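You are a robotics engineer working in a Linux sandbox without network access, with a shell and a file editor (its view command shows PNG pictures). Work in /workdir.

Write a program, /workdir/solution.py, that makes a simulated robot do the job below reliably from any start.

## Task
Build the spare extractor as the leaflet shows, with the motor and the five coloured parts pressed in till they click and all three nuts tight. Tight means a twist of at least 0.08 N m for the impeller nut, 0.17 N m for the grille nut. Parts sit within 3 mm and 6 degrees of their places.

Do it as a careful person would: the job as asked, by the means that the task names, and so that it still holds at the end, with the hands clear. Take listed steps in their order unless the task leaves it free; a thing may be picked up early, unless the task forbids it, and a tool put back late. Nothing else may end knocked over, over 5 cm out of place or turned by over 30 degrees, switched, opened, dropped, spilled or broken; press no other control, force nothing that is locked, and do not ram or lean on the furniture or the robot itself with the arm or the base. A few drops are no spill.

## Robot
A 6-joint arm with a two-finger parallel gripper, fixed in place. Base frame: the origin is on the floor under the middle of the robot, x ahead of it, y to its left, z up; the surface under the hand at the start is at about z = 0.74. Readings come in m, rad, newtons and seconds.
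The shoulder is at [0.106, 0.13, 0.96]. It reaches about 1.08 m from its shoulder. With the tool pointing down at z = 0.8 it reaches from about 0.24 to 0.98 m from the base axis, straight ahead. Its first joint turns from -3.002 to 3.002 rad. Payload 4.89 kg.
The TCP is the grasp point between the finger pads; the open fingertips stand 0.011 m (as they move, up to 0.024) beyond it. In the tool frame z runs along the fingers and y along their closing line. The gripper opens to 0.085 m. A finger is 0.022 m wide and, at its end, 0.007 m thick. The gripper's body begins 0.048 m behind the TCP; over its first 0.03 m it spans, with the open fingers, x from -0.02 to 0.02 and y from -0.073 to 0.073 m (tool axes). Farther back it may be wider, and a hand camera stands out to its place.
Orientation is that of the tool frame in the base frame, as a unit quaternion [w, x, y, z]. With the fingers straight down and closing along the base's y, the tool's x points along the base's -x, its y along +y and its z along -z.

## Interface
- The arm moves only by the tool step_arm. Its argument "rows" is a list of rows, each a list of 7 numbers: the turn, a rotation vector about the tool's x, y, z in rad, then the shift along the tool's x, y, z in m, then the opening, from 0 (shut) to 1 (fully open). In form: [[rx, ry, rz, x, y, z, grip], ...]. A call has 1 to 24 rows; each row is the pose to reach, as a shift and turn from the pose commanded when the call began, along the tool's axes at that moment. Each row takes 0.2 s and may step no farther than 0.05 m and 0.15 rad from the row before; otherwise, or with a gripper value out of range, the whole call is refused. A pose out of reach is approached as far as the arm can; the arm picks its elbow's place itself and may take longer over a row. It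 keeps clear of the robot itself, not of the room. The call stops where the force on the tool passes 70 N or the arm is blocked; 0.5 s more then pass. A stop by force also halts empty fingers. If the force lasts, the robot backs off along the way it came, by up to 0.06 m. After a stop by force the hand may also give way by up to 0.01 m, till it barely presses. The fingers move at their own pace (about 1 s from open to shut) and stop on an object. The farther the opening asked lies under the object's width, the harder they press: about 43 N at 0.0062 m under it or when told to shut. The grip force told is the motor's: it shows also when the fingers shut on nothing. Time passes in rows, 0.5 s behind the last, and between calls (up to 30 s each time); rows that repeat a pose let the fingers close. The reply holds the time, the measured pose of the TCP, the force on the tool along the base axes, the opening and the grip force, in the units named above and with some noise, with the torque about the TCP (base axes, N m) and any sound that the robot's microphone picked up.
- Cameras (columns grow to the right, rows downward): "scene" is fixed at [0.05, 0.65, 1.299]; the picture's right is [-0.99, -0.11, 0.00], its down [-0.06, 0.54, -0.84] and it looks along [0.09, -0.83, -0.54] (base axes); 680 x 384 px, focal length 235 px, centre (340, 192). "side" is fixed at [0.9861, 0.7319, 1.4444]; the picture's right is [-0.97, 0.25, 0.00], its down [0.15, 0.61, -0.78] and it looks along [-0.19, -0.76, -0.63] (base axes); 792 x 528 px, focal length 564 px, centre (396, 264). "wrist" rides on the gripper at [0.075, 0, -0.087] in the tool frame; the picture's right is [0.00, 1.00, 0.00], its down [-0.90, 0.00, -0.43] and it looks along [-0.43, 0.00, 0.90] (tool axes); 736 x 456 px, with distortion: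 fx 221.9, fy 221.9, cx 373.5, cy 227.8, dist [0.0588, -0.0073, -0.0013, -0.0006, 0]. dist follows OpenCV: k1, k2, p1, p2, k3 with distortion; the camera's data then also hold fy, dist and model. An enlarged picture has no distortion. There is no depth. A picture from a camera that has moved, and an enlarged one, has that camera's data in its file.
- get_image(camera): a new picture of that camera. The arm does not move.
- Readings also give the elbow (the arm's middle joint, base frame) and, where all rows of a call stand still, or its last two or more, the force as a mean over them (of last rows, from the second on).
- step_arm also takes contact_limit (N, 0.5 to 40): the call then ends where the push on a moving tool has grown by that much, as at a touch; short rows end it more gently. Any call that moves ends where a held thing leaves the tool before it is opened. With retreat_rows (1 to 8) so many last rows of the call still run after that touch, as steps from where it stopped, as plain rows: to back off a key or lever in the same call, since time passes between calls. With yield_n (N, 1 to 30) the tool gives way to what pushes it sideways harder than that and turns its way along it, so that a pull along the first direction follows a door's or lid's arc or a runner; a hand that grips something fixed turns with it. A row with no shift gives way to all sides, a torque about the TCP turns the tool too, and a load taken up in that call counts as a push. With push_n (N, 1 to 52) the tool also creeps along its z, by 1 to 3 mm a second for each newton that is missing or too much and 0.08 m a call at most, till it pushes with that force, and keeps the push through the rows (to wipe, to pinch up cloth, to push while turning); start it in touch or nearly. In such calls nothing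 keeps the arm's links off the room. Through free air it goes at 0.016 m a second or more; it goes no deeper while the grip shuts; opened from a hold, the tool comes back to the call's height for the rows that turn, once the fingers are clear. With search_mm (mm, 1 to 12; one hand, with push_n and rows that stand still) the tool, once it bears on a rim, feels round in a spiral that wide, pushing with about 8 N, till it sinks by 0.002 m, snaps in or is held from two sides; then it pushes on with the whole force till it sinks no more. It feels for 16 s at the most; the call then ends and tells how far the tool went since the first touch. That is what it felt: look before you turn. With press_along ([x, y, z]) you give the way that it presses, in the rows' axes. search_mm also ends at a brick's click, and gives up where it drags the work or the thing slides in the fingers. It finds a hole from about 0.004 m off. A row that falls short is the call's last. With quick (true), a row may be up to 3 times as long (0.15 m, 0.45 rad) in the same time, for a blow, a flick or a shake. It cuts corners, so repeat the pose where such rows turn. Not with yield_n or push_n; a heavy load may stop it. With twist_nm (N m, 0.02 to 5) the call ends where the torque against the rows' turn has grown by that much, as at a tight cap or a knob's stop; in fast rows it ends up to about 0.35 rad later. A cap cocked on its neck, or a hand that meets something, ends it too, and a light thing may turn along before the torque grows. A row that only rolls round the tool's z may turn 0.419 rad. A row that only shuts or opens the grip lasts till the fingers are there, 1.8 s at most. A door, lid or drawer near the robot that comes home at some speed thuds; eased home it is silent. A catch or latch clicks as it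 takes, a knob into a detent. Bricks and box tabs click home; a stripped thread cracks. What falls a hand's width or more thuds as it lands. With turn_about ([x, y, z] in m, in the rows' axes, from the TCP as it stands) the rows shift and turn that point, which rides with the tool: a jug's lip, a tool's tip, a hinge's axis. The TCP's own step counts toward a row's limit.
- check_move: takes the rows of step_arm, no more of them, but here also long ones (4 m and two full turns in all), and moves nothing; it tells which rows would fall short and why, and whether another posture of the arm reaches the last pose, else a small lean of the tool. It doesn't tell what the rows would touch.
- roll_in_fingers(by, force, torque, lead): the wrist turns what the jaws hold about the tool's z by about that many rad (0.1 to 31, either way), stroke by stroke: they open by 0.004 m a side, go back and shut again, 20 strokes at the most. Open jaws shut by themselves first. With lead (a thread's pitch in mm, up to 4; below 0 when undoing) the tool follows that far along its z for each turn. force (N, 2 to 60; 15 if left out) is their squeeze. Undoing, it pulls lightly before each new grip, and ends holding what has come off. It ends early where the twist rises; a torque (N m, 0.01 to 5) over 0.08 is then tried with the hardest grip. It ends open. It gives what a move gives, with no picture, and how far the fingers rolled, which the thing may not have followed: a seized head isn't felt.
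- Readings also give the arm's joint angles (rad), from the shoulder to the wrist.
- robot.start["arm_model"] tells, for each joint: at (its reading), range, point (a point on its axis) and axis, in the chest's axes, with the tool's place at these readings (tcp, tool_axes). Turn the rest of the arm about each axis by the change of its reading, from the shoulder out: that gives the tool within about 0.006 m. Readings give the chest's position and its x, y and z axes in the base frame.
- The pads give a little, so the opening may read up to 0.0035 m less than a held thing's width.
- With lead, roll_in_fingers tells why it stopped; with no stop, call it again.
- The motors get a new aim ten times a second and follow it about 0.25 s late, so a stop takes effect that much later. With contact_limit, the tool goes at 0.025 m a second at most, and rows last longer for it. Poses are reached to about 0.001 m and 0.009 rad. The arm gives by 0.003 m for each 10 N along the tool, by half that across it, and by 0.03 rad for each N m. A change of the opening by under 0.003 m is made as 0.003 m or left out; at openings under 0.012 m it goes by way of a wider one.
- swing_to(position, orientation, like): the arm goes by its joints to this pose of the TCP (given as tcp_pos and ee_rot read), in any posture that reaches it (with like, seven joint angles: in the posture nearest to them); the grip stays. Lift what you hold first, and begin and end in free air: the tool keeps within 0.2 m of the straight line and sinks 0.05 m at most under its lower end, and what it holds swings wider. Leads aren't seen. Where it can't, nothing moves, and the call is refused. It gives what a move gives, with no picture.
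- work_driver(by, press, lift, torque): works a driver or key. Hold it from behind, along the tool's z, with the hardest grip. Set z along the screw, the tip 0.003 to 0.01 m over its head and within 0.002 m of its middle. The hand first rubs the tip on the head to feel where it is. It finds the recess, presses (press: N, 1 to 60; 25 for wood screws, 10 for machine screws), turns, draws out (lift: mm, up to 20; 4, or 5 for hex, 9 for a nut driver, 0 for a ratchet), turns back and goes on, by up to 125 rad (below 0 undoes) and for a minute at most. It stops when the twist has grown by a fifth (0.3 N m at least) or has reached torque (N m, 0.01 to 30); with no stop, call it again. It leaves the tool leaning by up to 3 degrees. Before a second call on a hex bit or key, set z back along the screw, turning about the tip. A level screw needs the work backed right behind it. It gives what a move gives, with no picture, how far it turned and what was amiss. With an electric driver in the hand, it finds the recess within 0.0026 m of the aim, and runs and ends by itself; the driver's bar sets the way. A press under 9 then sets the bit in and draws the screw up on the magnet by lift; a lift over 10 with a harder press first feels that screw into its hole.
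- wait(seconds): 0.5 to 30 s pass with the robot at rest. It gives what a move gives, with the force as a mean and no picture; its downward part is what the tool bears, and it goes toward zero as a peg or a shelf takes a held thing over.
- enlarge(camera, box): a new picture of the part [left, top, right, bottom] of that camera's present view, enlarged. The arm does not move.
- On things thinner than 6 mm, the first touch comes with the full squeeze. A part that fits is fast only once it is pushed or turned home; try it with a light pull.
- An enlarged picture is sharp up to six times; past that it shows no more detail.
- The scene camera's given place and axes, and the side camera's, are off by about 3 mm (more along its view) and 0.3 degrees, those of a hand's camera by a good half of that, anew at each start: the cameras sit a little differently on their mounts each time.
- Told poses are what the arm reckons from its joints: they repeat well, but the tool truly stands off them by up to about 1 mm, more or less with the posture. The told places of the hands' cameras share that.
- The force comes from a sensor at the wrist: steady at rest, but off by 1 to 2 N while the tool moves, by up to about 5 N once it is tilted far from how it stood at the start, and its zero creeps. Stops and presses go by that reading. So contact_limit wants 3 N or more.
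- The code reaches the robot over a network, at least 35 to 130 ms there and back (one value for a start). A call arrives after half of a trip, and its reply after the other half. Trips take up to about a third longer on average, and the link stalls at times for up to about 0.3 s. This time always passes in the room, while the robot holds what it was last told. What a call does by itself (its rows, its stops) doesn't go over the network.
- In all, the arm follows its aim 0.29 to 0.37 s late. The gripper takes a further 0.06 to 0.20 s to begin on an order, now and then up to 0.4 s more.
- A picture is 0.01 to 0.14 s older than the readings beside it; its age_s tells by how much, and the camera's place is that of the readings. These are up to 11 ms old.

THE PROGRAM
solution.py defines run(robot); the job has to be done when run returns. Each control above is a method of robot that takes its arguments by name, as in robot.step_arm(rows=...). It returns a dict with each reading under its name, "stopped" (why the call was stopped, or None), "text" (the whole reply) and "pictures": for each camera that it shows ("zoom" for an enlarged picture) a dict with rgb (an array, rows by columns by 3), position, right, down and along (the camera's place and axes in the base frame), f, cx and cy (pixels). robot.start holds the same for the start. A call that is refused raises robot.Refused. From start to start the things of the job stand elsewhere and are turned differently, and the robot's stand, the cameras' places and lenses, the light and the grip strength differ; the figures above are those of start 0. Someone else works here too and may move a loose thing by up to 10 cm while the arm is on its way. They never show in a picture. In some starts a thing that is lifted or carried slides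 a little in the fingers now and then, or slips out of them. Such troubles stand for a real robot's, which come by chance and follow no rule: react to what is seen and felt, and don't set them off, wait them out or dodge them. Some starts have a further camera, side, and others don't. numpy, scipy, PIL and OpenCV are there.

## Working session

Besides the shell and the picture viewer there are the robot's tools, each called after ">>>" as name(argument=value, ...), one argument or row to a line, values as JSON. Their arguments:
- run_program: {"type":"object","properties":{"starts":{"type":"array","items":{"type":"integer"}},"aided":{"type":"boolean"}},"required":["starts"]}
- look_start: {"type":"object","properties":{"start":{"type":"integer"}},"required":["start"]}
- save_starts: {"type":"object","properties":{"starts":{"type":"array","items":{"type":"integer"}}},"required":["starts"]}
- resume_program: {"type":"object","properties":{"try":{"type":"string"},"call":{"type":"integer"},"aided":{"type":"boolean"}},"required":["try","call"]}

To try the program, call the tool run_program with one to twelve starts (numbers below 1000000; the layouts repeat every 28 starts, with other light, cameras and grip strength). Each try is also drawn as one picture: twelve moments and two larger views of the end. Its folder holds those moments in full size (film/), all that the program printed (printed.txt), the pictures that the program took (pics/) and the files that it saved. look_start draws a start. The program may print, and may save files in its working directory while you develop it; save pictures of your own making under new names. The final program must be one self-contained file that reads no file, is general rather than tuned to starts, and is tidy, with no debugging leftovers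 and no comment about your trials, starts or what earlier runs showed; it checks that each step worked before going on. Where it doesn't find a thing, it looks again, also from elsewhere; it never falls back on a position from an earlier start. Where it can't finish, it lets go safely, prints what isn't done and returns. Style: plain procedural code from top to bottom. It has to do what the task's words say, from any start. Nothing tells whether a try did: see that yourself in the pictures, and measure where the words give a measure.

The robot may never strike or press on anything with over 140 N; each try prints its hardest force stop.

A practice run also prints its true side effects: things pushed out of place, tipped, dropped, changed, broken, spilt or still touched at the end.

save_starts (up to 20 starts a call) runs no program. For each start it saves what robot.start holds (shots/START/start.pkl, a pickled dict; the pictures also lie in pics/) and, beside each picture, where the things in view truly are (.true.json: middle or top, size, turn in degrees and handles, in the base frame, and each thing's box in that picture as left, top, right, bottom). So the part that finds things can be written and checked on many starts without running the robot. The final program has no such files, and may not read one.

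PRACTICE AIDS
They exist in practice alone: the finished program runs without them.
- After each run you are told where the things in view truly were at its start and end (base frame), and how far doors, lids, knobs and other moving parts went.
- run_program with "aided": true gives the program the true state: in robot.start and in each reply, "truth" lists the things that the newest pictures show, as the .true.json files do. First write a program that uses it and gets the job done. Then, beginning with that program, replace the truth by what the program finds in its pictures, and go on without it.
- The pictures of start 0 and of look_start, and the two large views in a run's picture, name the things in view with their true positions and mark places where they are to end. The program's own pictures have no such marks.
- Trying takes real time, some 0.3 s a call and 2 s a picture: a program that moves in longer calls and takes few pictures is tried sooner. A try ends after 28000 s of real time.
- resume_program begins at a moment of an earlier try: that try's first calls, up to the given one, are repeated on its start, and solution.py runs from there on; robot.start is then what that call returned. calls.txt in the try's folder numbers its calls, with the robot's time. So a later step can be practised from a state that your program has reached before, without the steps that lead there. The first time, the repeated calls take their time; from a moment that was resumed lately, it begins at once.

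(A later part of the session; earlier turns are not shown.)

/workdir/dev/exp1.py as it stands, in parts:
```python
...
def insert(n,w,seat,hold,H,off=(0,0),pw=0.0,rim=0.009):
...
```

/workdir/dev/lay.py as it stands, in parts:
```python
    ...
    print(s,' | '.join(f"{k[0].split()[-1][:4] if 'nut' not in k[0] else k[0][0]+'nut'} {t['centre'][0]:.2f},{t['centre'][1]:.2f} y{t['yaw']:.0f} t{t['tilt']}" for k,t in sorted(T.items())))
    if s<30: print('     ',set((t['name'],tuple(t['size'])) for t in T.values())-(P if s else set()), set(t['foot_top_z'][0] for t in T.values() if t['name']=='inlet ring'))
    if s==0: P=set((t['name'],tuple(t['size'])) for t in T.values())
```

View /workdir/dev/a.png

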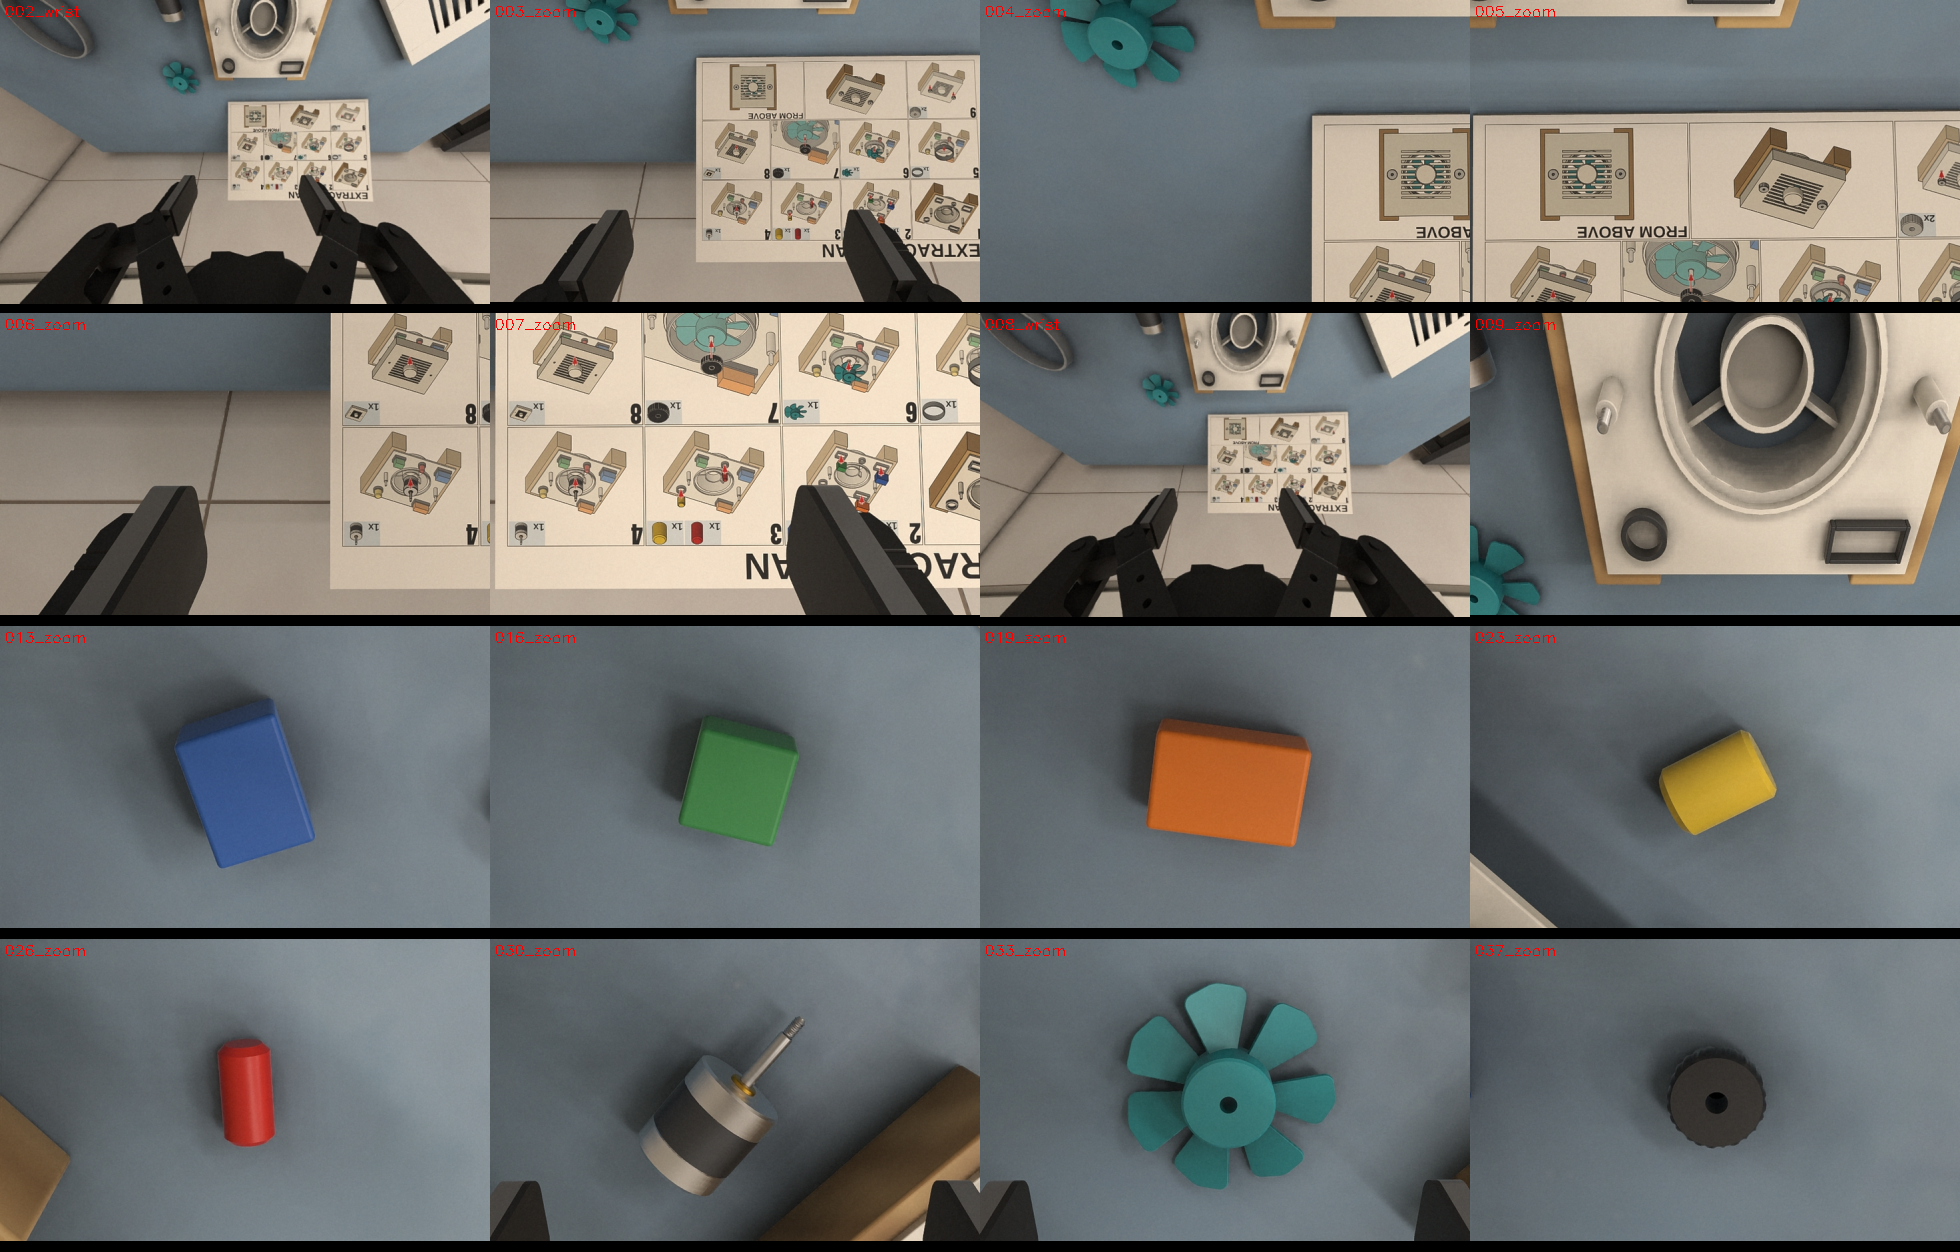

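View /workdir/dev/b.png

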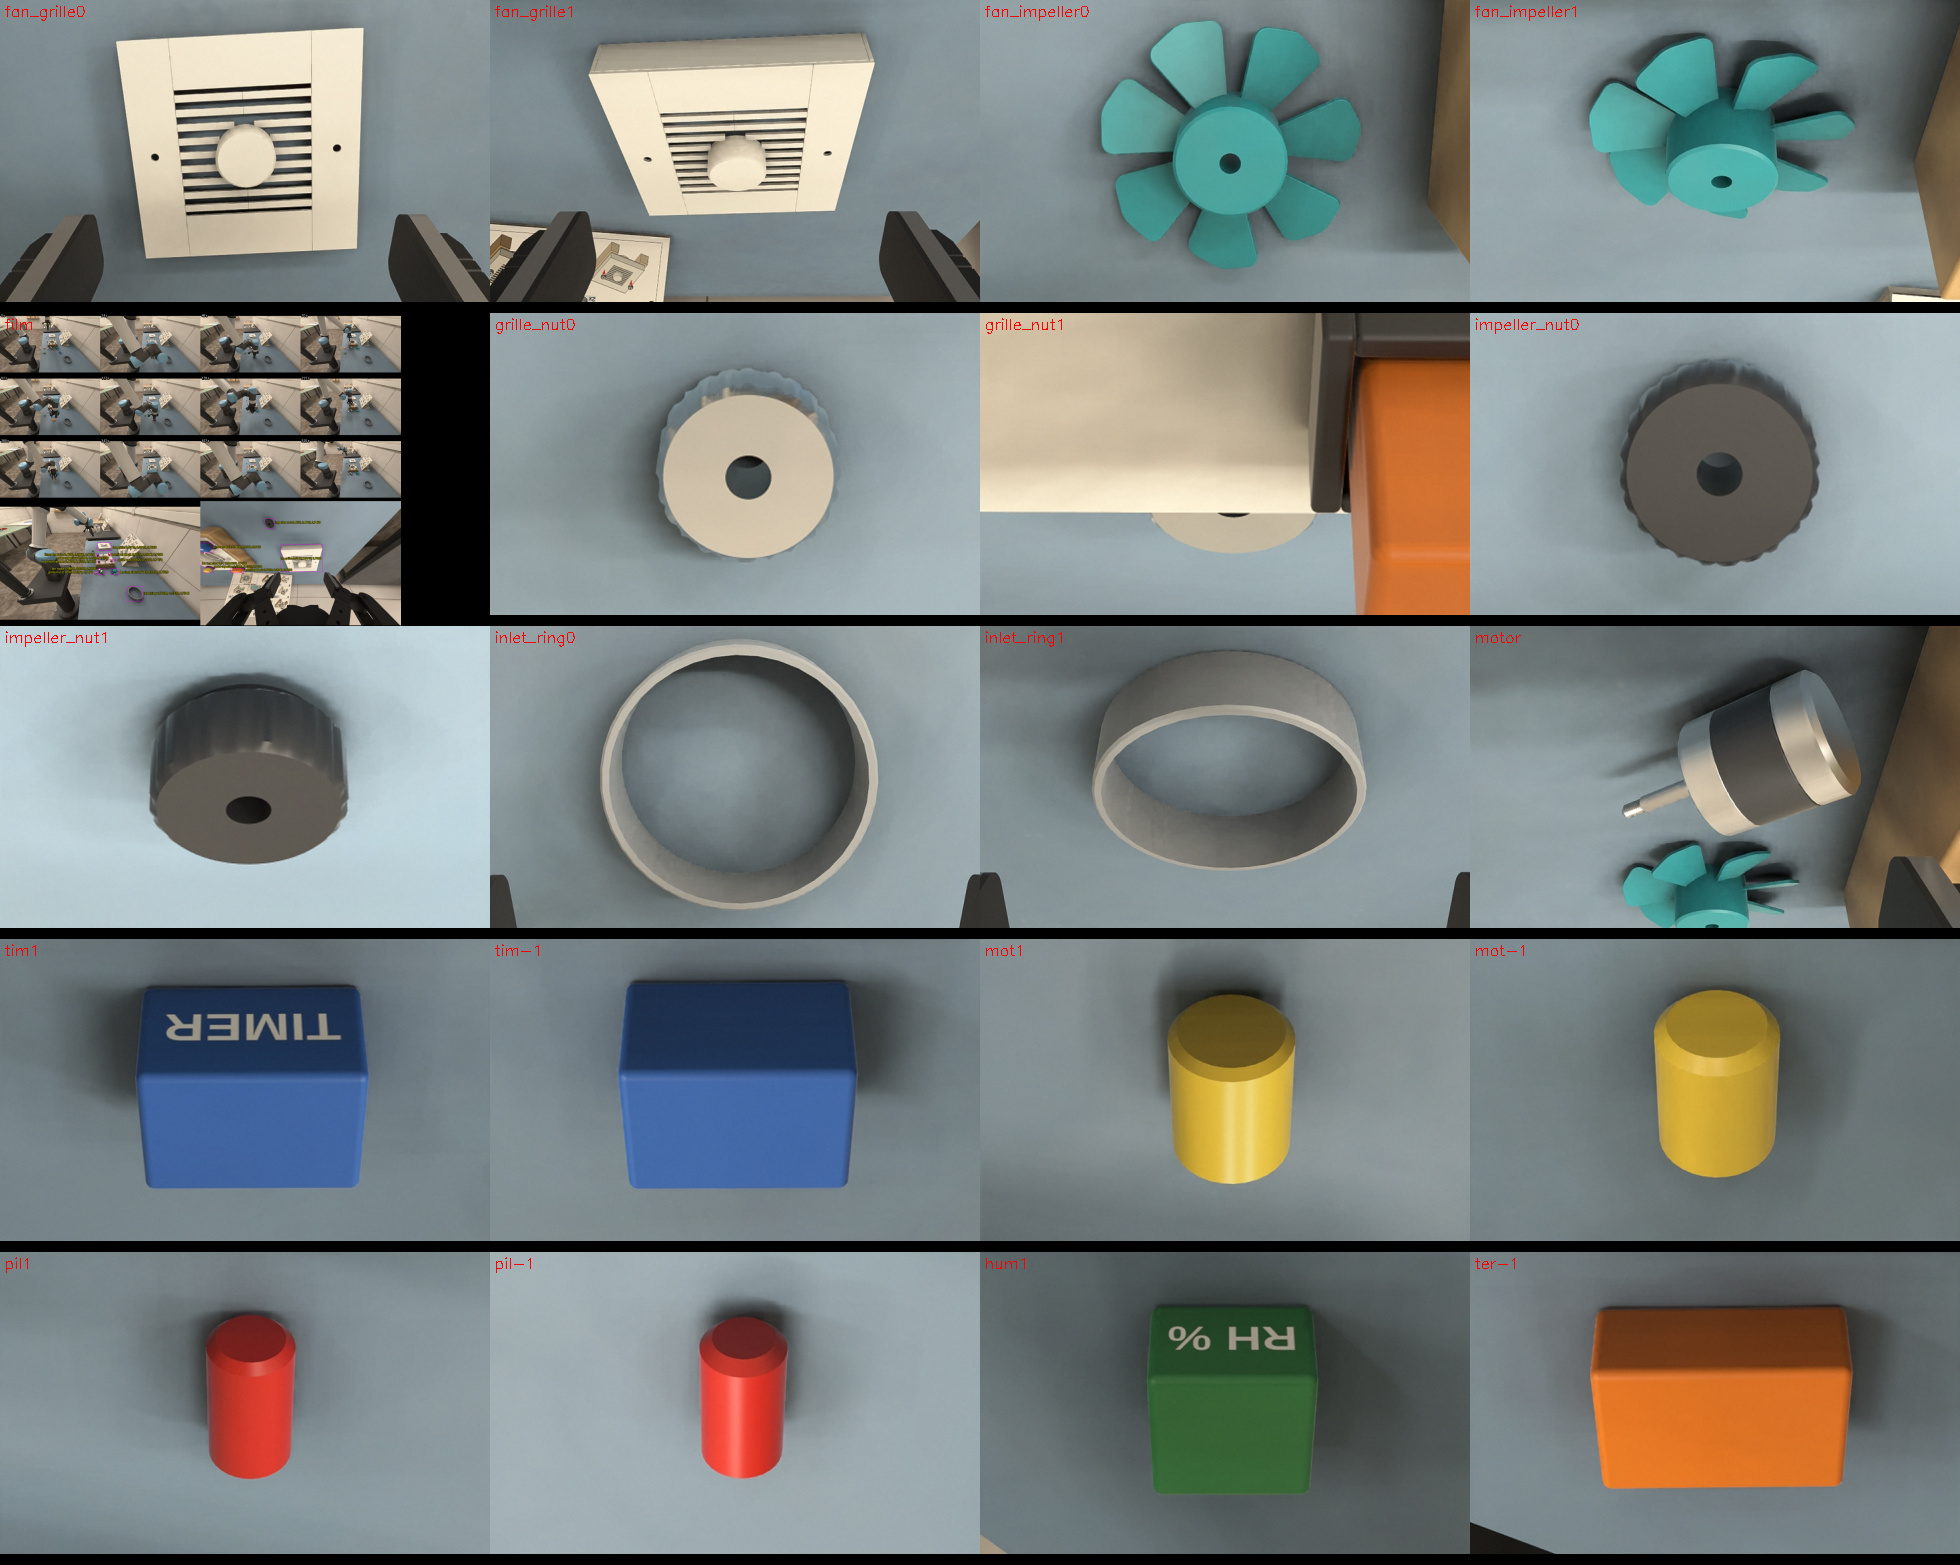

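```bash
cd /workdir && cat dev/t.py; python - <<'E'
import pickle,numpy as np
s=pickle.load(open('shots/5/start.pkl','rb'))
print({k:v for k,v in s.items() if k not in('pictures',)})
for k,c in s['pictures'].items(): print(k,{a:b for a,b in c.items() if a!='rgb'})
for i in range(28):
    s=pickle.load(open(f'shots/{i}/start.pkl','rb')); c=s['pictures']['wrist']
    print(i,s['tcp_pos'],s['joint angles'][0],list(s['pictures']),c['rgb'].shape,round(c['f']),s['pictures']['scene']['rgb'].shape,round(s['pictures']['scene']['f']))
E
```

```text
import sys; sys.path.insert(0,'dev')
from lib0 import *
P=pickle.load(open('dev/P0.pkl','rb'))
def cam(v):
    A=np.column_stack([v['right'],v['down'],v['along']]); c=dict(v)
    c['position']=v['position']+A@[P['c0'],P['c1'],P['c2']]; A=A@Rot.from_rotvec([P['c3'],P['c4'],P['c5']]).as_matrix()
    c['right'],c['down'],c['along']=A.T; return c
L=lambda n:cam(pickle.load(open(f'runs/011_start10/{n}.pkl','rb')))
s=736/600
def U(col,row,x,y): return np.array([x-600*col,y-384*row])*s
def d(n,col,row,z,a,b):
    p=onplane(L(n),[U(col,row,*a),U(col,row,*b)],z); return round(np.linalg.norm(p[0]-p[1])*1000,1), np.round(p.mean(0),4)
def T(*o): return np.round(tri([(L(n),U(c,r,x,y)) for n,c,r,x,y in o]),4)
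print('hub',d('fan_impeller0',1,0,.765,(836,198),(976,198)),'bore',d('fan_impeller0',1,0,.765,(893,200),(919,200)),T(('fan_impeller0',1,0,906,200),('fan_impeller1',2,0,1508,222)))
print('blade corners',T(('fan_impeller0',1,0,863,132),('fan_impeller1',2,0,1466,142)),T(('fan_impeller0',1,0,809,70),('fan_impeller1',2,0,1404,102)),T(('fan_impeller0',1,0,892,27),('fan_impeller1',2,0,1492,48)))
print('ring',d('inlet_ring1',0,1,.768,(138,580),(472,580)),d('inlet_ring1',0,1,.768,(148,582),(462,582)))
print('inut',d('impeller_nut1',1,1,.753,(792,605),(1018,605)),d('impeller_nut1',1,1,.753,(877,609),(932,609)))
print('gnut',d('grille_nut0',2,1,.754,(1412,584),(1621,584)),d('grille_nut0',2,1,.754,(1488,585),(1545,585)))
print('grille holes',T(('fan_grille0',1,2,790,960),('fan_grille1',2,2,1393,963)),T(('fan_grille0',1,2,1013,949),('fan_grille1',2,2,1613,955)),d('fan_grille0',1,2,.772,(785,960),(795,960)))
print('corner',T(('fan_grille0',1,2,743,818),('fan_grille1',2,2,1321,859)),T(('fan_grille0',1,2,1045,802),('fan_grille1',2,2,1670,845)),'knob',d('fan_grille0',1,2,.792,(864,960),(938,960)))
print('slats',d('fan_grille0',1,2,.772,(814,879),(981,871)),d('fan_grille0',1,2,.772,(981,871),(982,1026)))
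c=L('motor'); o=np.array([0.494,0.033,0.76]); y=np.radians(29); a=-np.array([np.sin(y),-np.cos(y),0])
v=unit(o-c['position']); b=unit(np.cross(a,v)); sc=10
A,B=np.meshgrid(np.arange(-50*sc,50*sc)/sc/1000,np.arange(-25*sc,25*sc)/sc/1000)
u=project(c,(o+A[...,None]*a+B[...,None]*b).reshape(-1,3)).reshape(*A.shape,2).astype(np.float32)
im=cv2.remap(c['rgb'][:,:,::-1].copy(),u[...,0]-.5,u[...,1]-.5,cv2.INTER_CUBIC)
for x in range(0,1000,100): cv2.line(im,(x,0),(x,500),(0,0,255),1)
cv2.imwrite('dev/a.png',im)
{'stopped': None, 'text': 'time_s: 0.0\ntcp_pos: [0.548, -0.1184, 1.0936]\nee_rot: [0.001, 0.001, 1.0, 0.0]\nft_force: [0.0, 0.0, 0.0]\nft_torque: [0.0, 0.0, 0.0]\ngripper_width: 0.0852\nfinger_force: 0.1\njoint angles: [-0.508, -0.012, 0.0, 1.71, 1.698, 1.571, -0.506]\nelbow: [0.0591, 0.0089, 1.3851]\nchest position: [-0.0001, -0.0, 0.9601]\nchest axes: [[1.0, -0.0002, 0.0], [0.0002, 1.0, 0.0], [0.0, 0.0, 1.0]]', 'time_s': 0.0, 'tcp_pos': [0.548, -0.1184, 1.0936], 'ee_rot': [0.001, 0.001, 1.0, 0.0], 'ft_force': [0.0, 0.0, 0.0], 'ft_torque': [0.0, 0.0, 0.0], 'gripper_width': 0.0852, 'finger_force': 0.1, 'joint angles': [-0.508, -0.012, 0.0, 1.71, 1.698, 1.571, -0.506], 'elbow': [0.0591, 0.0089, 1.3851], 'chest position': [-0.0001, -0.0, 0.9601], 'chest axes': [[1.0, -0.0002, 0.0], [0.0002, 1.0, 0.0], [0.0, 0.0, 1.0]], 'arm_model': {'at': [-0.50807, -0.01239, 0.0, 1.70972, 1.69821, 1.57027, -0.50667], 'range': [[-2.96706, 2.96706], [-1.65806, 1.95477], [0.0, 0.0], [0.03491, 2.86234], [-1.15192, 4.76475], [-2.96706, 2.96706], [-3.05433, 3.05433]], 'point': [[0.06, 0.0, 0.0], [0.1271, 0.1206, 0.0], [0.1271, 0.1206, 0.0], [0.0588, 0.0087, 0.425], [0.3986, -0.1805, 0.3755], [0.4603, -0.0696, 0.3755], [0.5478, -0.1182, 0.2756]], 'axis': [[0.0, 0.0, 1.0], [0.4865, 0.8737, 0.0],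 [0.0, 0.0, 0.0], [0.4865, 0.8737, 0.0], [-0.4865, -0.8737, 0.0], [-0.8737, 0.4865, -0.0008], [0.0009, 0.0, -1.0]], 'slides': [False, False, False, False, False, False, False], 'tcp': [0.5479, -0.1182, 0.1335], 'tool_axes': [[-1.0, 0.0014, -0.0009], [0.0014, 1.0, 0.0], [0.0009, 0.0, -1.0]]}}
scene {'position': array([0.22 , 0.5  , 1.459]), 'right': array([-0.9778, -0.2094,  0.    ]), 'down': array([-0.1569,  0.7328, -0.6621]), 'along': array([ 0.1386, -0.6474, -0.7494]), 'f': 231.1, 'cx': 340.0, 'cy': 192.0, 'age_s': 0.042}
wrist {'position': array([ 0.4726, -0.1186,  1.1804]), 'right': array([2.2e-03, 1.0e+00, 9.0e-04]), 'down': array([ 0.9024, -0.0025,  0.4308]), 'along': array([ 4.308e-01, -2.000e-04, -9.024e-01]), 'f': 221.9, 'cx': 373.5, 'cy': 227.8, 'fy': 221.9, 'dist': array([ 0.0588, -0.0073, -0.0013, -0.0006,  0.    ]), 'model': 'radial', 'age_s': 0.03}
side {'position': array([ 0.1534, -0.5249,  1.5851]), 'right': array([ 0.3359, -0.9419,  0.    ]), 'down': array([-0.7016, -0.2503, -0.6671]), 'along': array([ 0.6284,  0.2241, -0.7449]), 'f': 638.5, 'cx': 396.0, 'cy': 264.0, 'age_s': 0.018}
0 [0.5816, -0.042, 1.1154] -0.339 ['scene', 'wrist', 'side'] (456, 736, 3) 222 (384, 680, 3) 235
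1 [0.5793, -0.2403, 1.0652] -0.67 ['scene', 'wrist', 'side'] (456, 736, 3) 222 (384, 680, 3) 239
2 [0.5243, 0.2503, 1.0311] 0.237 ['scene', 'wrist', 'side'] (456, 736, 3) 222 (384, 680, 3) 246
3 [0.2259, -0.5095, 1.0964] -1.508 ['scene', 'wrist', 'side'] (456, 736, 3) 222 (384, 680, 3) 303
4 [0.3782, -0.4387, 1.0813] -1.194 ['scene', 'wrist', 'side'] (456, 736, 3) 222 (384, 680, 3) 242
5 [0.548, -0.1184, 1.0936] -0.508 ['scene', 'wrist', 'side'] (456, 736, 3) 222 (384, 680, 3) 231
6 [0.407, 0.1961, 1.0464] 0.171 ['scene', 'wrist', 'side'] (456, 736, 3) 222 (384, 680, 3) 275
7 [0.4849, 0.2311, 1.0993] 0.218 ['scene', 'wrist', 'side'] (456, 736, 3) 222 (384, 680, 3) 286
8 [0.5566, -0.2256, 1.1199] -0.675 ['scene', 'wrist', 'side'] (456, 736, 3) 222 (384, 680, 3) 230
9 [0.4248, -0.138, 1.0504] -0.712 ['scene', 'wrist', 'side'] (456, 736, 3) 222 (384, 680, 3) 287
10 [0.4428, 0.2463, 1.0764] 0.274 ['scene', 'wrist', 'side'] (456, 736, 3) 222 (384, 680, 3) 251
11 [0.3427, -0.5157, 1.036] -1.299 ['scene', 'wrist', 'side'] (456, 736, 3) 222 (384, 680, 3) 317
12 [0.2062, -0.3895, 1.0643] -1.539 ['scene', 'wrist', 'side'] (456, 736, 3) 222 (384, 680, 3) 206
13 [0.1761, -0.4311, 1.0749] -1.613 ['scene', 'wrist', 'side'] (456, 736, 3) 222 (384, 680, 3) 206
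14 [0.4207, -0.2826, 1.0961] -0.962 ['scene', 'wrist', 'side'] (456, 736, 3) 222 (384, 680, 3) 242
15 [0.548, 0.1172, 1.041] -0.035 ['scene', 'wrist', 'side'] (456, 736, 3) 222 (384, 680, 3) 248
16 [0.4521, 0.1925, 1.0231] 0.145 ['scene', 'wrist', 'side'] (456, 736, 3) 222 (384, 680, 3) 224
17 [0.2253, -0.5136, 1.1236] -1.51 ['scene', 'wrist', 'side'] (456, 736, 3) 222 (384, 680, 3) 272
18 [0.557, 0.1566, 1.0892] 0.045 ['scene', 'wrist', 'side'] (456, 736, 3) 222 (384, 680, 3) 206
19 [0.4331, -0.4615, 1.0767] -1.119 ['scene', 'wrist', 'side'] (456, 736, 3) 222 (384, 680, 3) 310
20 [0.6144, -0.0555, 1.0957] -0.342 ['scene', 'wrist', 'side'] (456, 736, 3) 222 (384, 680, 3) 287
21 [0.4033, -0.4585, 1.0388] -1.164 ['scene', 'wrist', 'side'] (456, 736, 3) 222 (384, 680, 3) 308
22 [0.2002, -0.5238, 1.1129] -1.559 ['scene', 'wrist', 'side'] (456, 736, 3) 222 (384, 680, 3) 206
23 [0.593, 0.0583, 1.0565] -0.143 ['scene', 'wrist', 'side'] (456, 736, 3) 222 (384, 680, 3) 253
24 [0.3521, 0.2597, 1.1109] 0.377 ['scene', 'wrist', 'side'] (456, 736, 3) 222 (384, 680, 3) 265
25 [0.3925, -0.2034, 1.1208] -0.899 ['scene', 'wrist', 'side'] (456, 736, 3) 222 (384, 680, 3) 270
26 [0.5605, 0.0272, 1.0821] -0.216 ['scene', 'wrist', 'side'] (456, 736, 3) 222 (384, 680, 3) 293
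27 [-0.2133, -0.7458, 1.133] -2.091 ['scene', 'wrist', 'side'] (456, 736, 3) 222 (384, 680, 3) 206
```

View /workdir/dev/m_scene_18.png

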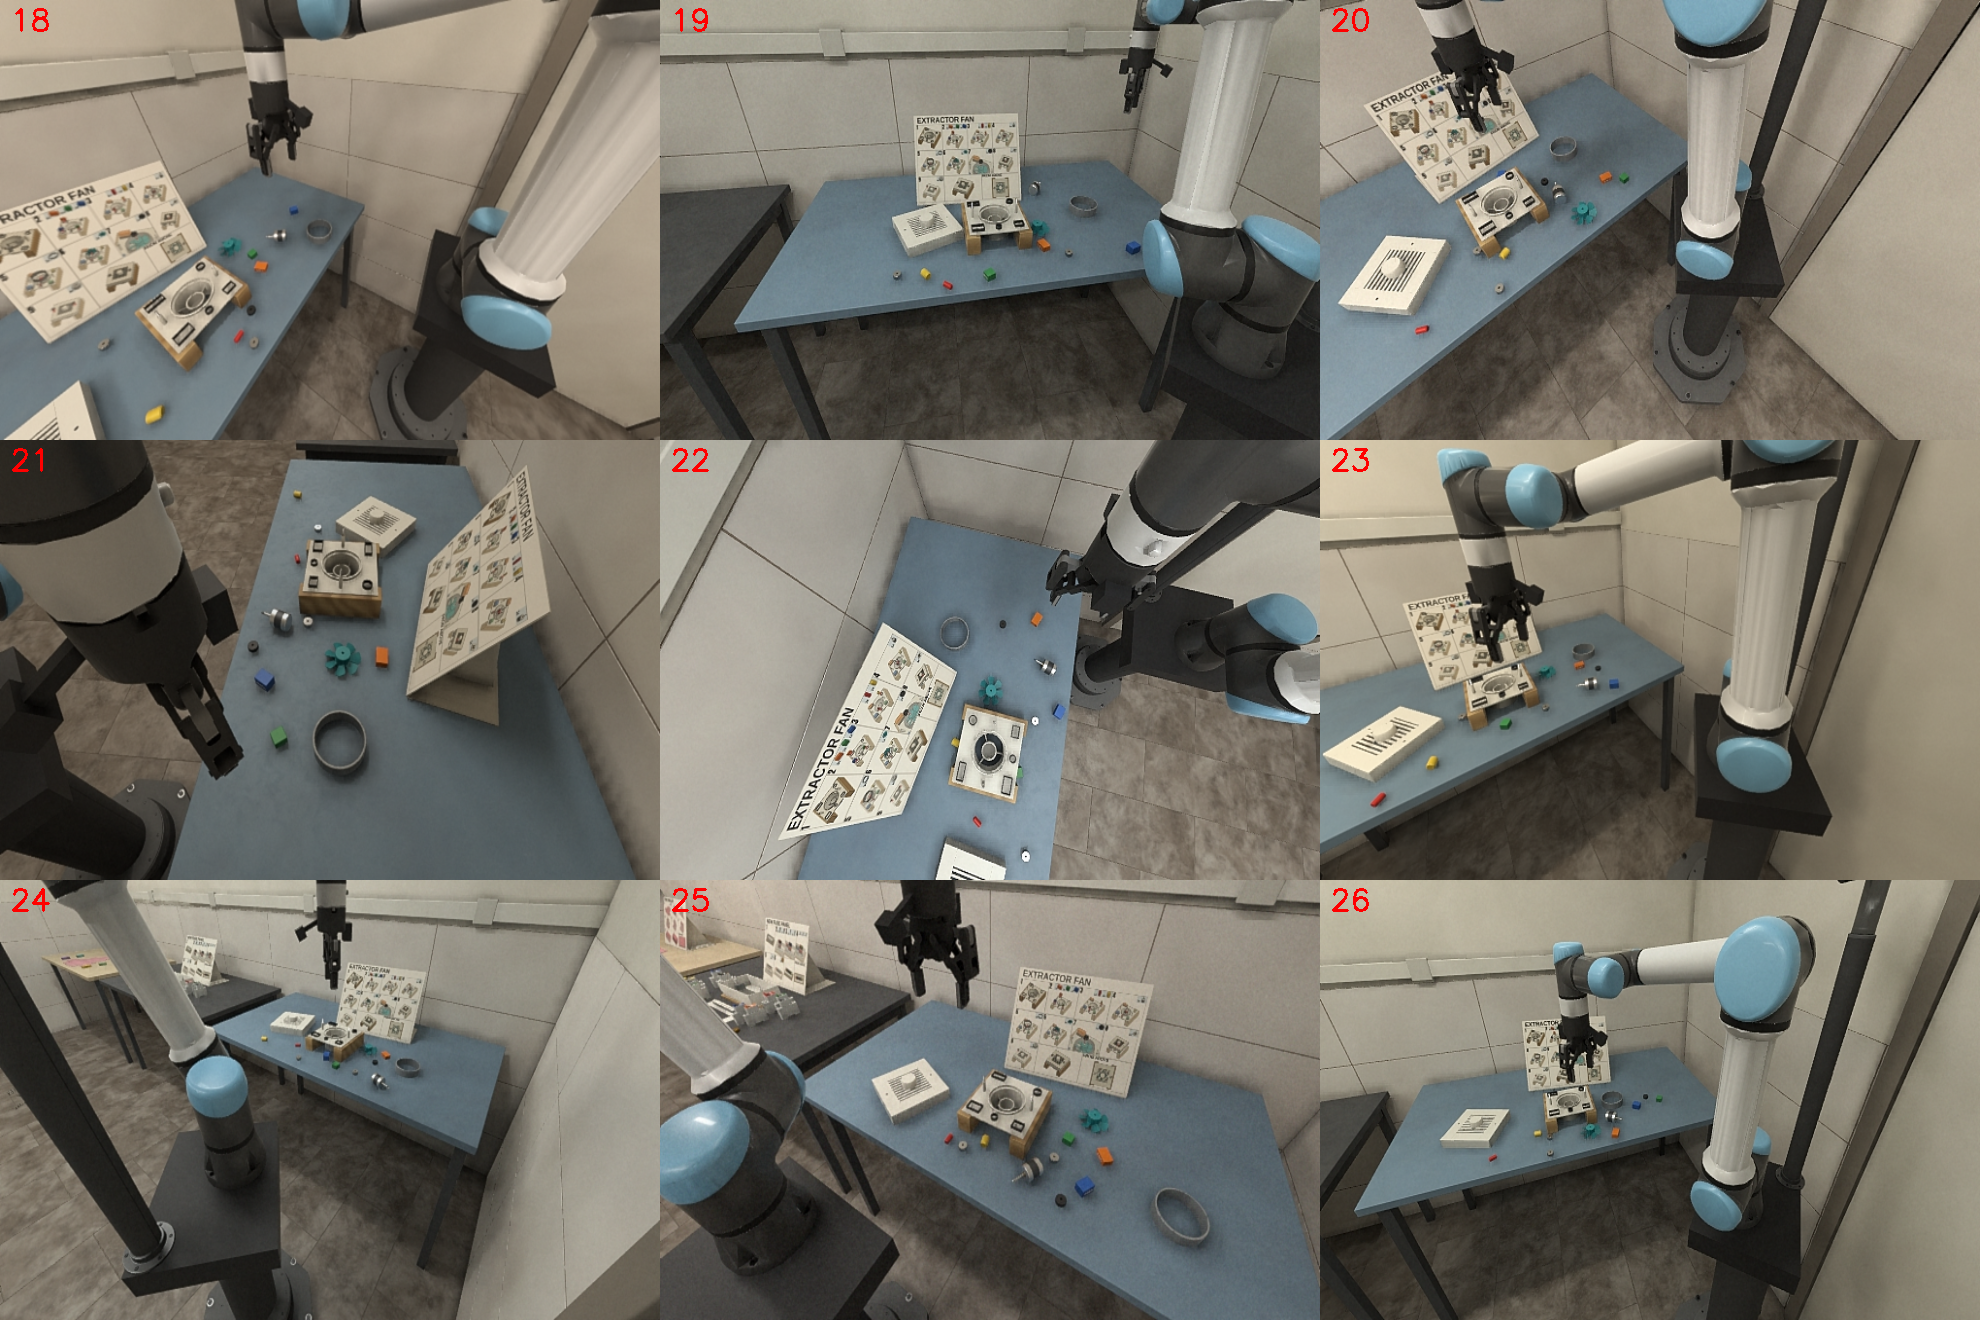

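View /workdir/runs/006_start10/H0.png

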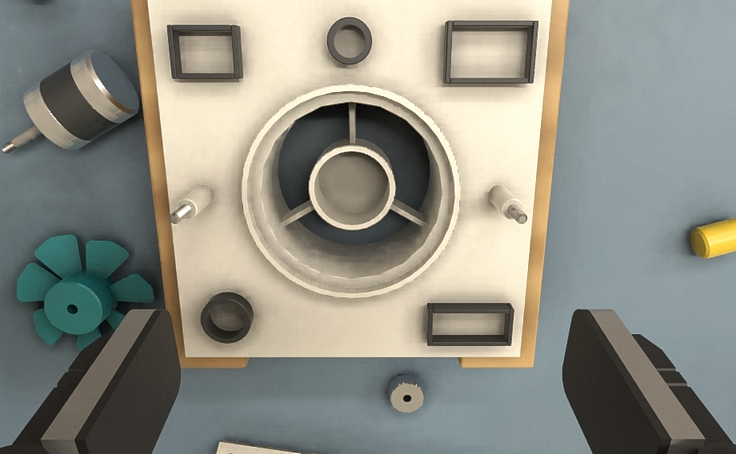

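```bash
cd /workdir && cat > dev/truth.py <<'E'
import json,glob,numpy as np
def things(s):
    T={}
    for f in glob.glob(f'/workdir/shots/{s}/pics/*.true.json'):
        for t in json.load(open(f))['things']: T[(t['name'],tuple(t['centre']))]=t
    return list(T.values())
E
python - <<'E'
import sys; sys.path.insert(0,'dev')
from truth import *
import pickle
import matplotlib
E
python - <<'E'
import sys; sys.path.insert(0,'dev')
from truth import *
import pickle,cv2
H=pickle.load(open('dev/housings.pkl','rb'))
ims=[]
for s in range(28):
    x,y,a=H[s]; a=np.radians(round(a/45)*45); R=np.array([[np.cos(a),-np.sin(a)],[np.sin(a),np.cos(a)]])
    im=np.full((330,490,3),255,np.uint8); sc=400
    U=lambda p:np.int32(np.round(np.array(p)*[sc,-sc]+[245,130]))
    cv2.rectangle(im,tuple(U([-.104,-.104])),tuple(U([.104,.104])),(0,0,0),1)
    b=R.T@(np.array([.06,0])-[x,y])
    for r in(.92,1.06): cv2.circle(im,tuple(U(b)),int(r*sc),(200,200,200),1)
    out=[]
    for t in things(s):
        p=R.T@(np.array(t['centre'][:2])-[x,y]); yw=np.radians(t['yaw'])-a
        sx,sy=t['size'][0]/2,t['size'][2 if t['tilt']>45 else 1]/2
        Q=np.array([[np.cos(yw),-np.sin(yw)],[np.sin(yw),np.cos(yw)]])
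        P=np.array([[sx,sy],[-sx,sy],[-sx,-sy],[sx,-sy]])@Q.T+p
        col={'terminal block':(0,128,255),'humidity sensor':(0,160,0),'timer module':(255,0,0),'pilot lamp':(0,0,255),'motor capacitor':(0,210,210),'fan impeller':(160,160,0),'impeller nut':(0,0,0)}.get(t['name'],(128,128,128))
        if t['name'] in('inlet ring','fan impeller') or 'nut' in t['name']: cv2.circle(im,tuple(U(p)),int(sx*sc),col,2)
        else: cv2.polylines(im,[U(P)],True,col,2)
        d=np.linalg.norm(np.maximum(np.abs(p)-.104,0))
        if d<0.04: out.append((t['name'],np.round(p*1000)))
    print(s,out)
    cv2.putText(im,str(s),(5,20),0,.7,(0,0,255),2); cv2.rectangle(im,(0,0),(489,329),(0,0,0),1); ims.append(im[:260])
cv2.imwrite('dev/a.png',np.vstack([np.hstack(ims[i:i+4]) for i in range(0,28,4)]))
E
```

```text
0 [('motor capacitor', array([ -14., -136.])), ('grille nut', array([-142.,  -42.]))]
1 [('motor capacitor', array([ -44., -139.])), ('fan motor', array([126., -49.]))]
2 [('motor capacitor', array([ -27., -137.])), ('impeller nut', array([-127.,  -47.]))]
3 [('humidity sensor', array([ 39., 118.])), ('pilot lamp', array([-121., -114.])), ('grille nut', array([-129.,   35.]))]
4 []
5 []
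6 [('motor capacitor', array([-105., -132.])), ('grille nut', array([ -21., -132.]))]
7 [('impeller nut', array([ -95., -131.]))]
8 [('humidity sensor', array([118.,  87.])), ('pilot lamp', array([  25., -132.])), ('grille nut', array([ -28., -141.]))]
9 [('fan motor', array([ -4., 123.])), ('grille nut', array([  13., -115.])), ('grille nut', array([ 124., -132.]))]
10 []
11 [('humidity sensor', array([  92., -130.])), ('pilot lamp', array([-120.,  -53.])), ('grille nut', array([  17., -124.]))]
12 [('pilot lamp', array([-117., -133.])), ('grille nut', array([ 122., -126.]))]
13 [('motor capacitor', array([ -42., -125.])), ('grille nut', array([ 113., -128.]))]
14 [('terminal block', array([140., -58.])), ('fan motor', array([  42., -140.])), ('impeller nut', array([ -49., -129.]))]
15 [('timer module', array([ 48., 124.])), ('motor capacitor', array([ -83., -128.])), ('grille nut', array([  -4., -128.]))]
16 [('grille nut', array([ 129., -117.]))]
17 []
18 [('impeller nut', array([  77., -143.]))]
19 [('terminal block', array([ 138., -107.]))]
20 [('motor capacitor', array([ -59., -133.])), ('grille nut', array([-117.,  -69.]))]
21 [('pilot lamp', array([ -93., -139.])), ('grille nut', array([134., -81.]))]
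22 [('humidity sensor', array([ -42., -108.])), ('motor capacitor', array([-11., 110.])), ('grille nut', array([ 106., -139.]))]
23 [('grille nut', array([-129.,  -28.]))]
24 [('timer module', array([  23., -117.]))]
25 [('motor capacitor', array([  -3., -111.]))]
26 [('motor capacitor', array([-142., -103.])), ('grille nut', array([ -98., -139.]))]
27 [('motor capacitor', array([  45., -123.])), ('grille nut', array([-124., -124.]))]Traceback (most recent call last):
  File "<stdin>", line 4, in <module>
ModuleNotFoundError: No module named 'matplotlib'
```

View /workdir/dev/a.png

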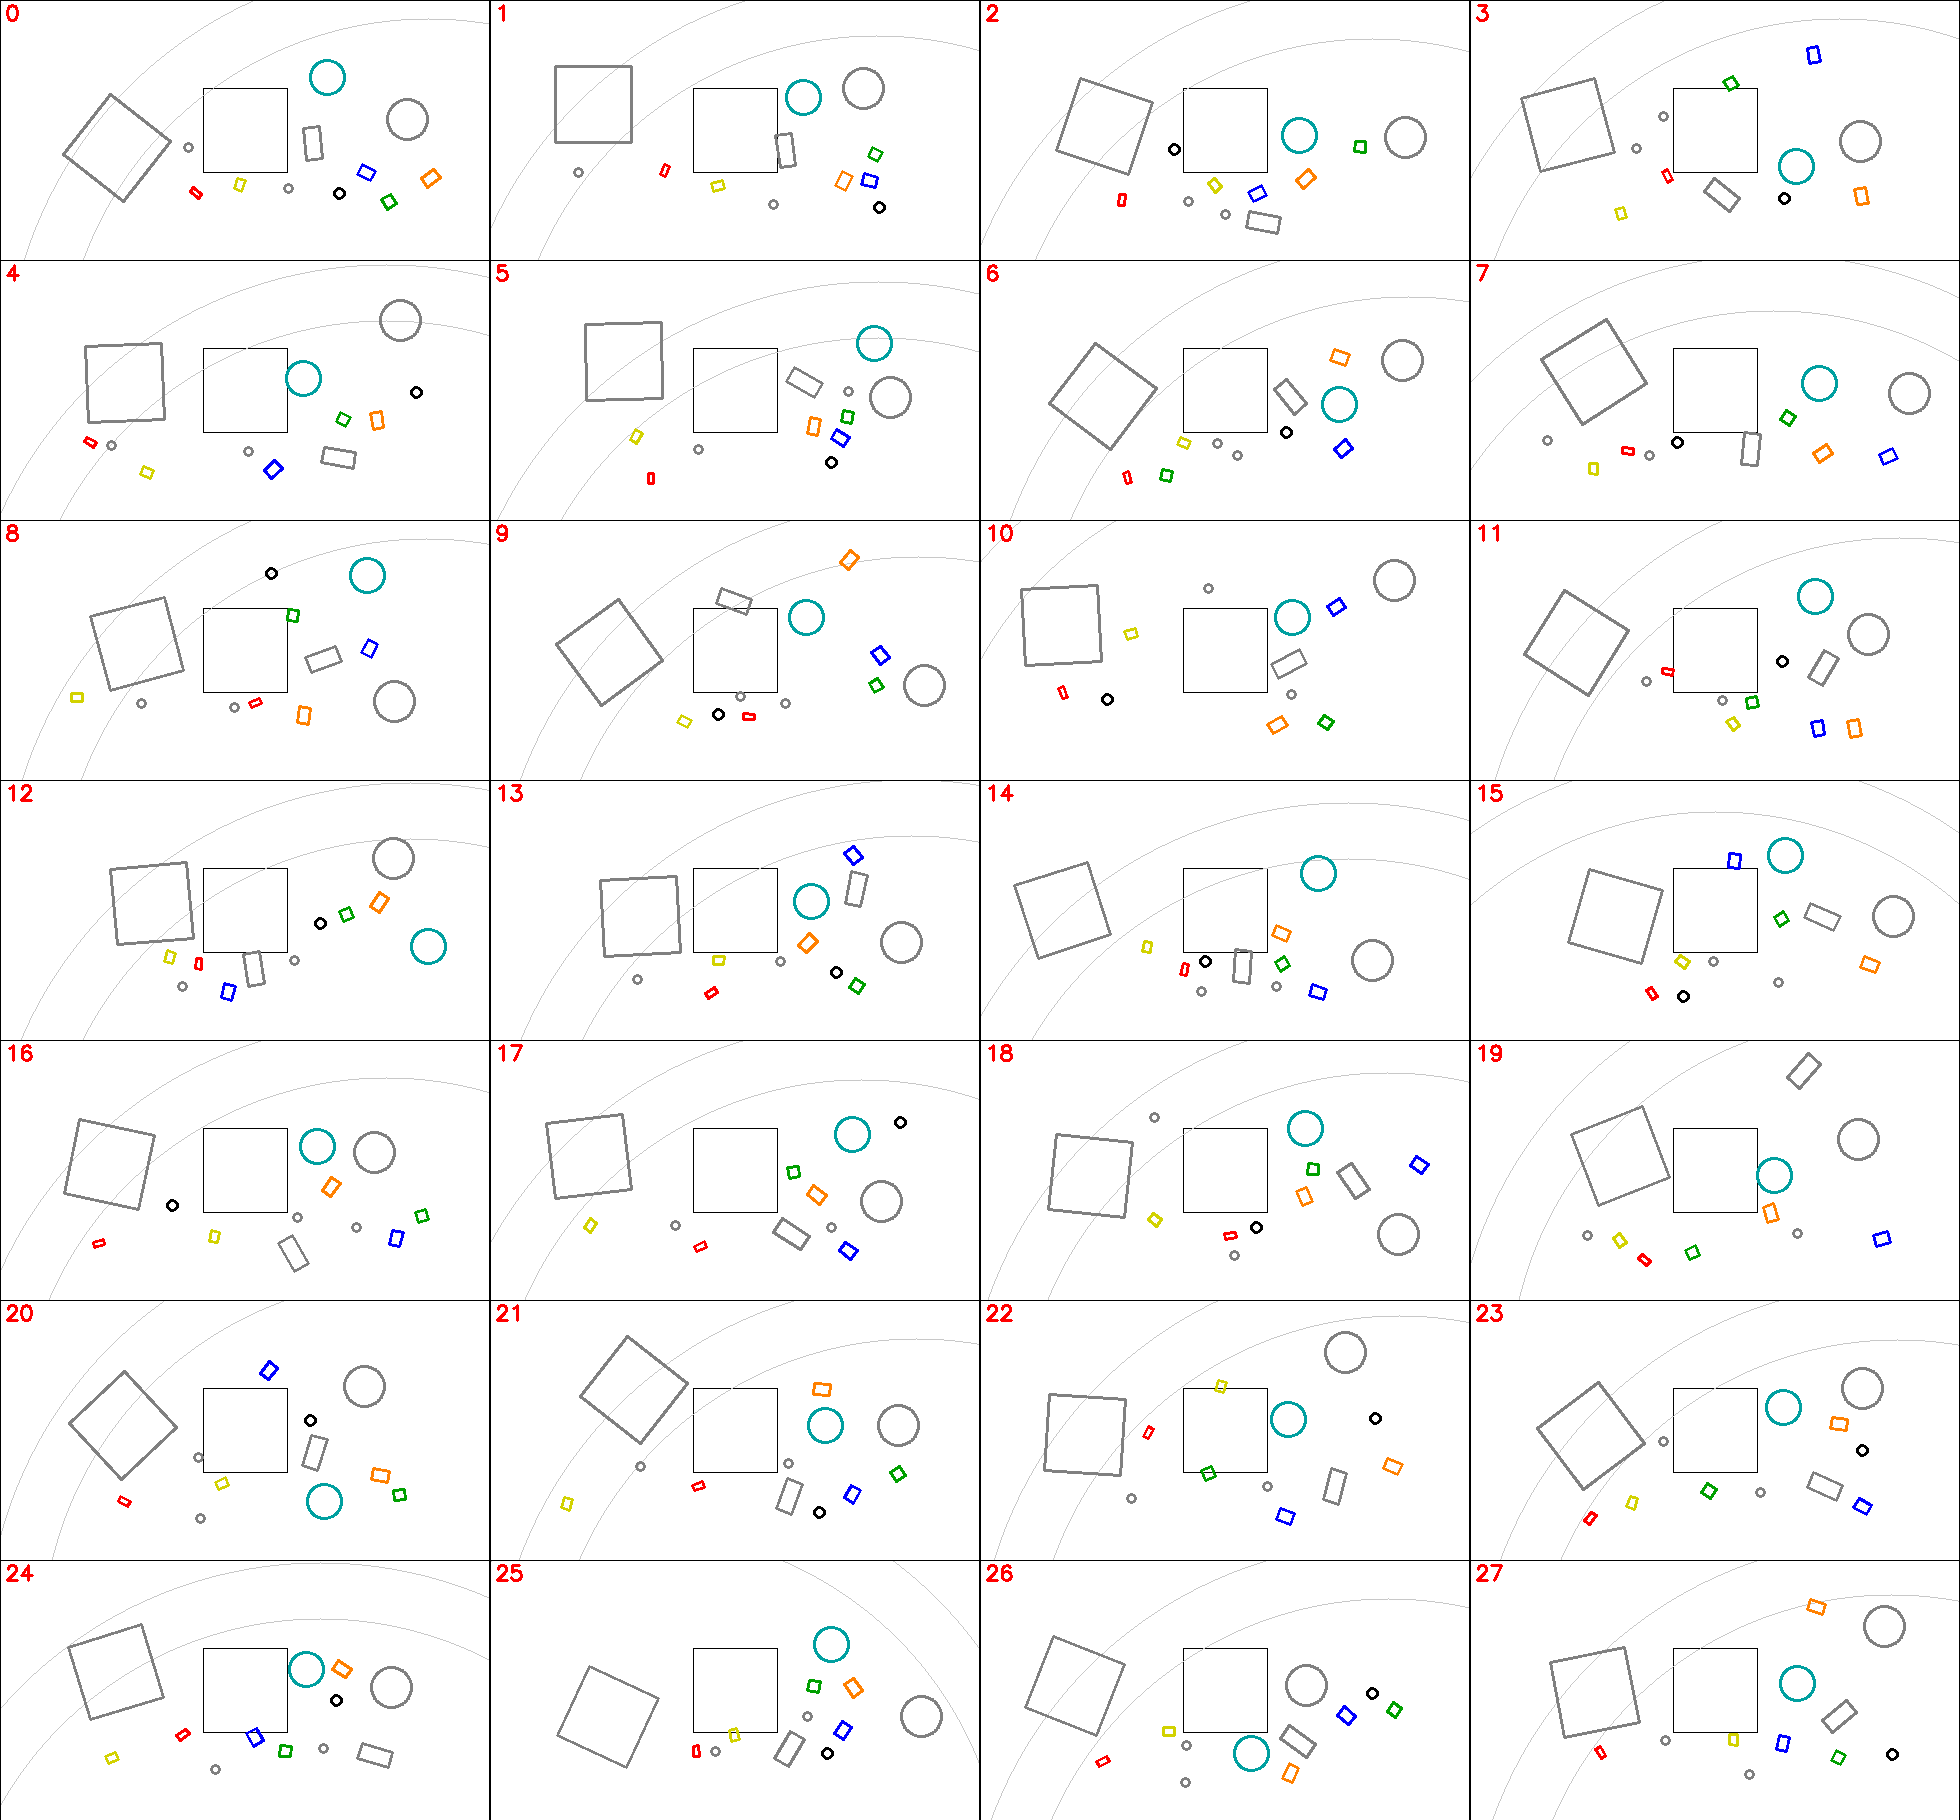

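```bash
cd /workdir && cat runs/005_start0/pics/012_wrist.json; echo; cat runs/005_start0/pics/013_zoom.json; echo; python - <<'E'
import cv2,numpy as np,glob,json,pickle
np.set_printoptions(precision=2,suppress=True)
def ch(p): p=np.log(p.astype(float)+4); return np.stack([p[...,0]-p[...,1],p[...,2]-p[...,1],p.mean(-1)],-1)
for n in '013 016 019 023 026 030 033 037 040'.split():
    im=cv2.imread(f'runs/005_start0/pics/{n}_zoom.png')[...,::-1]; c=ch(im)
    print(n,np.median(c.reshape(-1,3),0),np.median(c[215:240,355:380].reshape(-1,3),0),c[20:60,20:60].reshape(-1,3).std(0))
import collections
D=collections.defaultdict(list)
for s in range(28):
    im=cv2.imread(f'shots/{s}/pics/000_wrist.png')[...,::-1]; c=ch(im)
    T=json.load(open(f'shots/{s}/pics/000_wrist.true.json'))['things']
    for t in T:
        l,u,r,b=t['box']
        if l<10 or u<10 or r>726 or b>250: continue
        x,y=(l+r)//2,(u+b)//2
        around=np.median(np.vstack([c[u-8:u-4,l-8:r+8].reshape(-1,3),c[b+4:b+8,l-8:r+8].reshape(-1,3)]),0)
        if around[1]-around[0]<0.1: continue
        D[t['name']].append(np.r_[np.median(c[y-1:y+2,x-1:x+2].reshape(-1,3),0)-around,around]); D['table'].append(np.r_[around,around])
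for k,v in D.items():
    v=np.array(v); print(k,len(v),np.median(v,0)[:3],np.percentile(v,10,0)[:3],np.percentile(v,90,0)[:3])
E
```

```text
{"position": [0.4839, -0.2673, 0.9609], "right": [-0.0028, 1.0, 0.0022], "down": [0.9556, 0.002, 0.2946], "along": [0.2946, 0.0029, -0.9556], "f": 221.9, "cx": 373.5, "cy": 227.8, "fy": 221.9, "dist": [0.0588, -0.0073, -0.0013, -0.0006, 0], "model": "radial", "age_s": 0.038}
{"position": [0.484, -0.2672, 0.9611], "right": [-0.0025, 1.0, 0.0018], "down": [0.9557, 0.0018, 0.2942], "along": [0.2942, 0.0025, -0.9557], "f": 1247.4, "cx": 373.3, "cy": 234.1, "age_s": 0.028}
013 [-0.08  0.05  4.74] [-0.37  0.46  4.51] [0.01 0.01 0.02]
016 [-0.08  0.04  4.76] [-0.56 -0.53  4.46] [0.01 0.01 0.02]
019 [-0.07  0.04  4.71] [ 0.64 -0.82  4.56] [0.01 0.01 0.02]
023 [-0.07  0.04  4.74] [ 0.21 -1.1   4.74] [0.01 0.01 0.03]
026 [-0.08  0.04  4.8 ] [ 1.26 -0.2   4.3 ] [0.01 0.01 0.04]
030 [-0.07  0.03  4.57] [ 0.12 -0.18  4.56] [0.01 0.01 0.02]
033 [-0.09  0.04  4.68] [-0.69 -0.02  4.55] [0.01 0.01 0.02]
037 [-0.08  0.04  4.74] [ 0.06 -0.06  3.96] [0.01 0.01 0.03]
040 [-0.06  0.03  4.54] [-0.07  0.05  4.61] [0.01 0.01 0.02]Traceback (most recent call last):
  File "<stdin>", line 13, in <module>
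KeyError: 'box'
```

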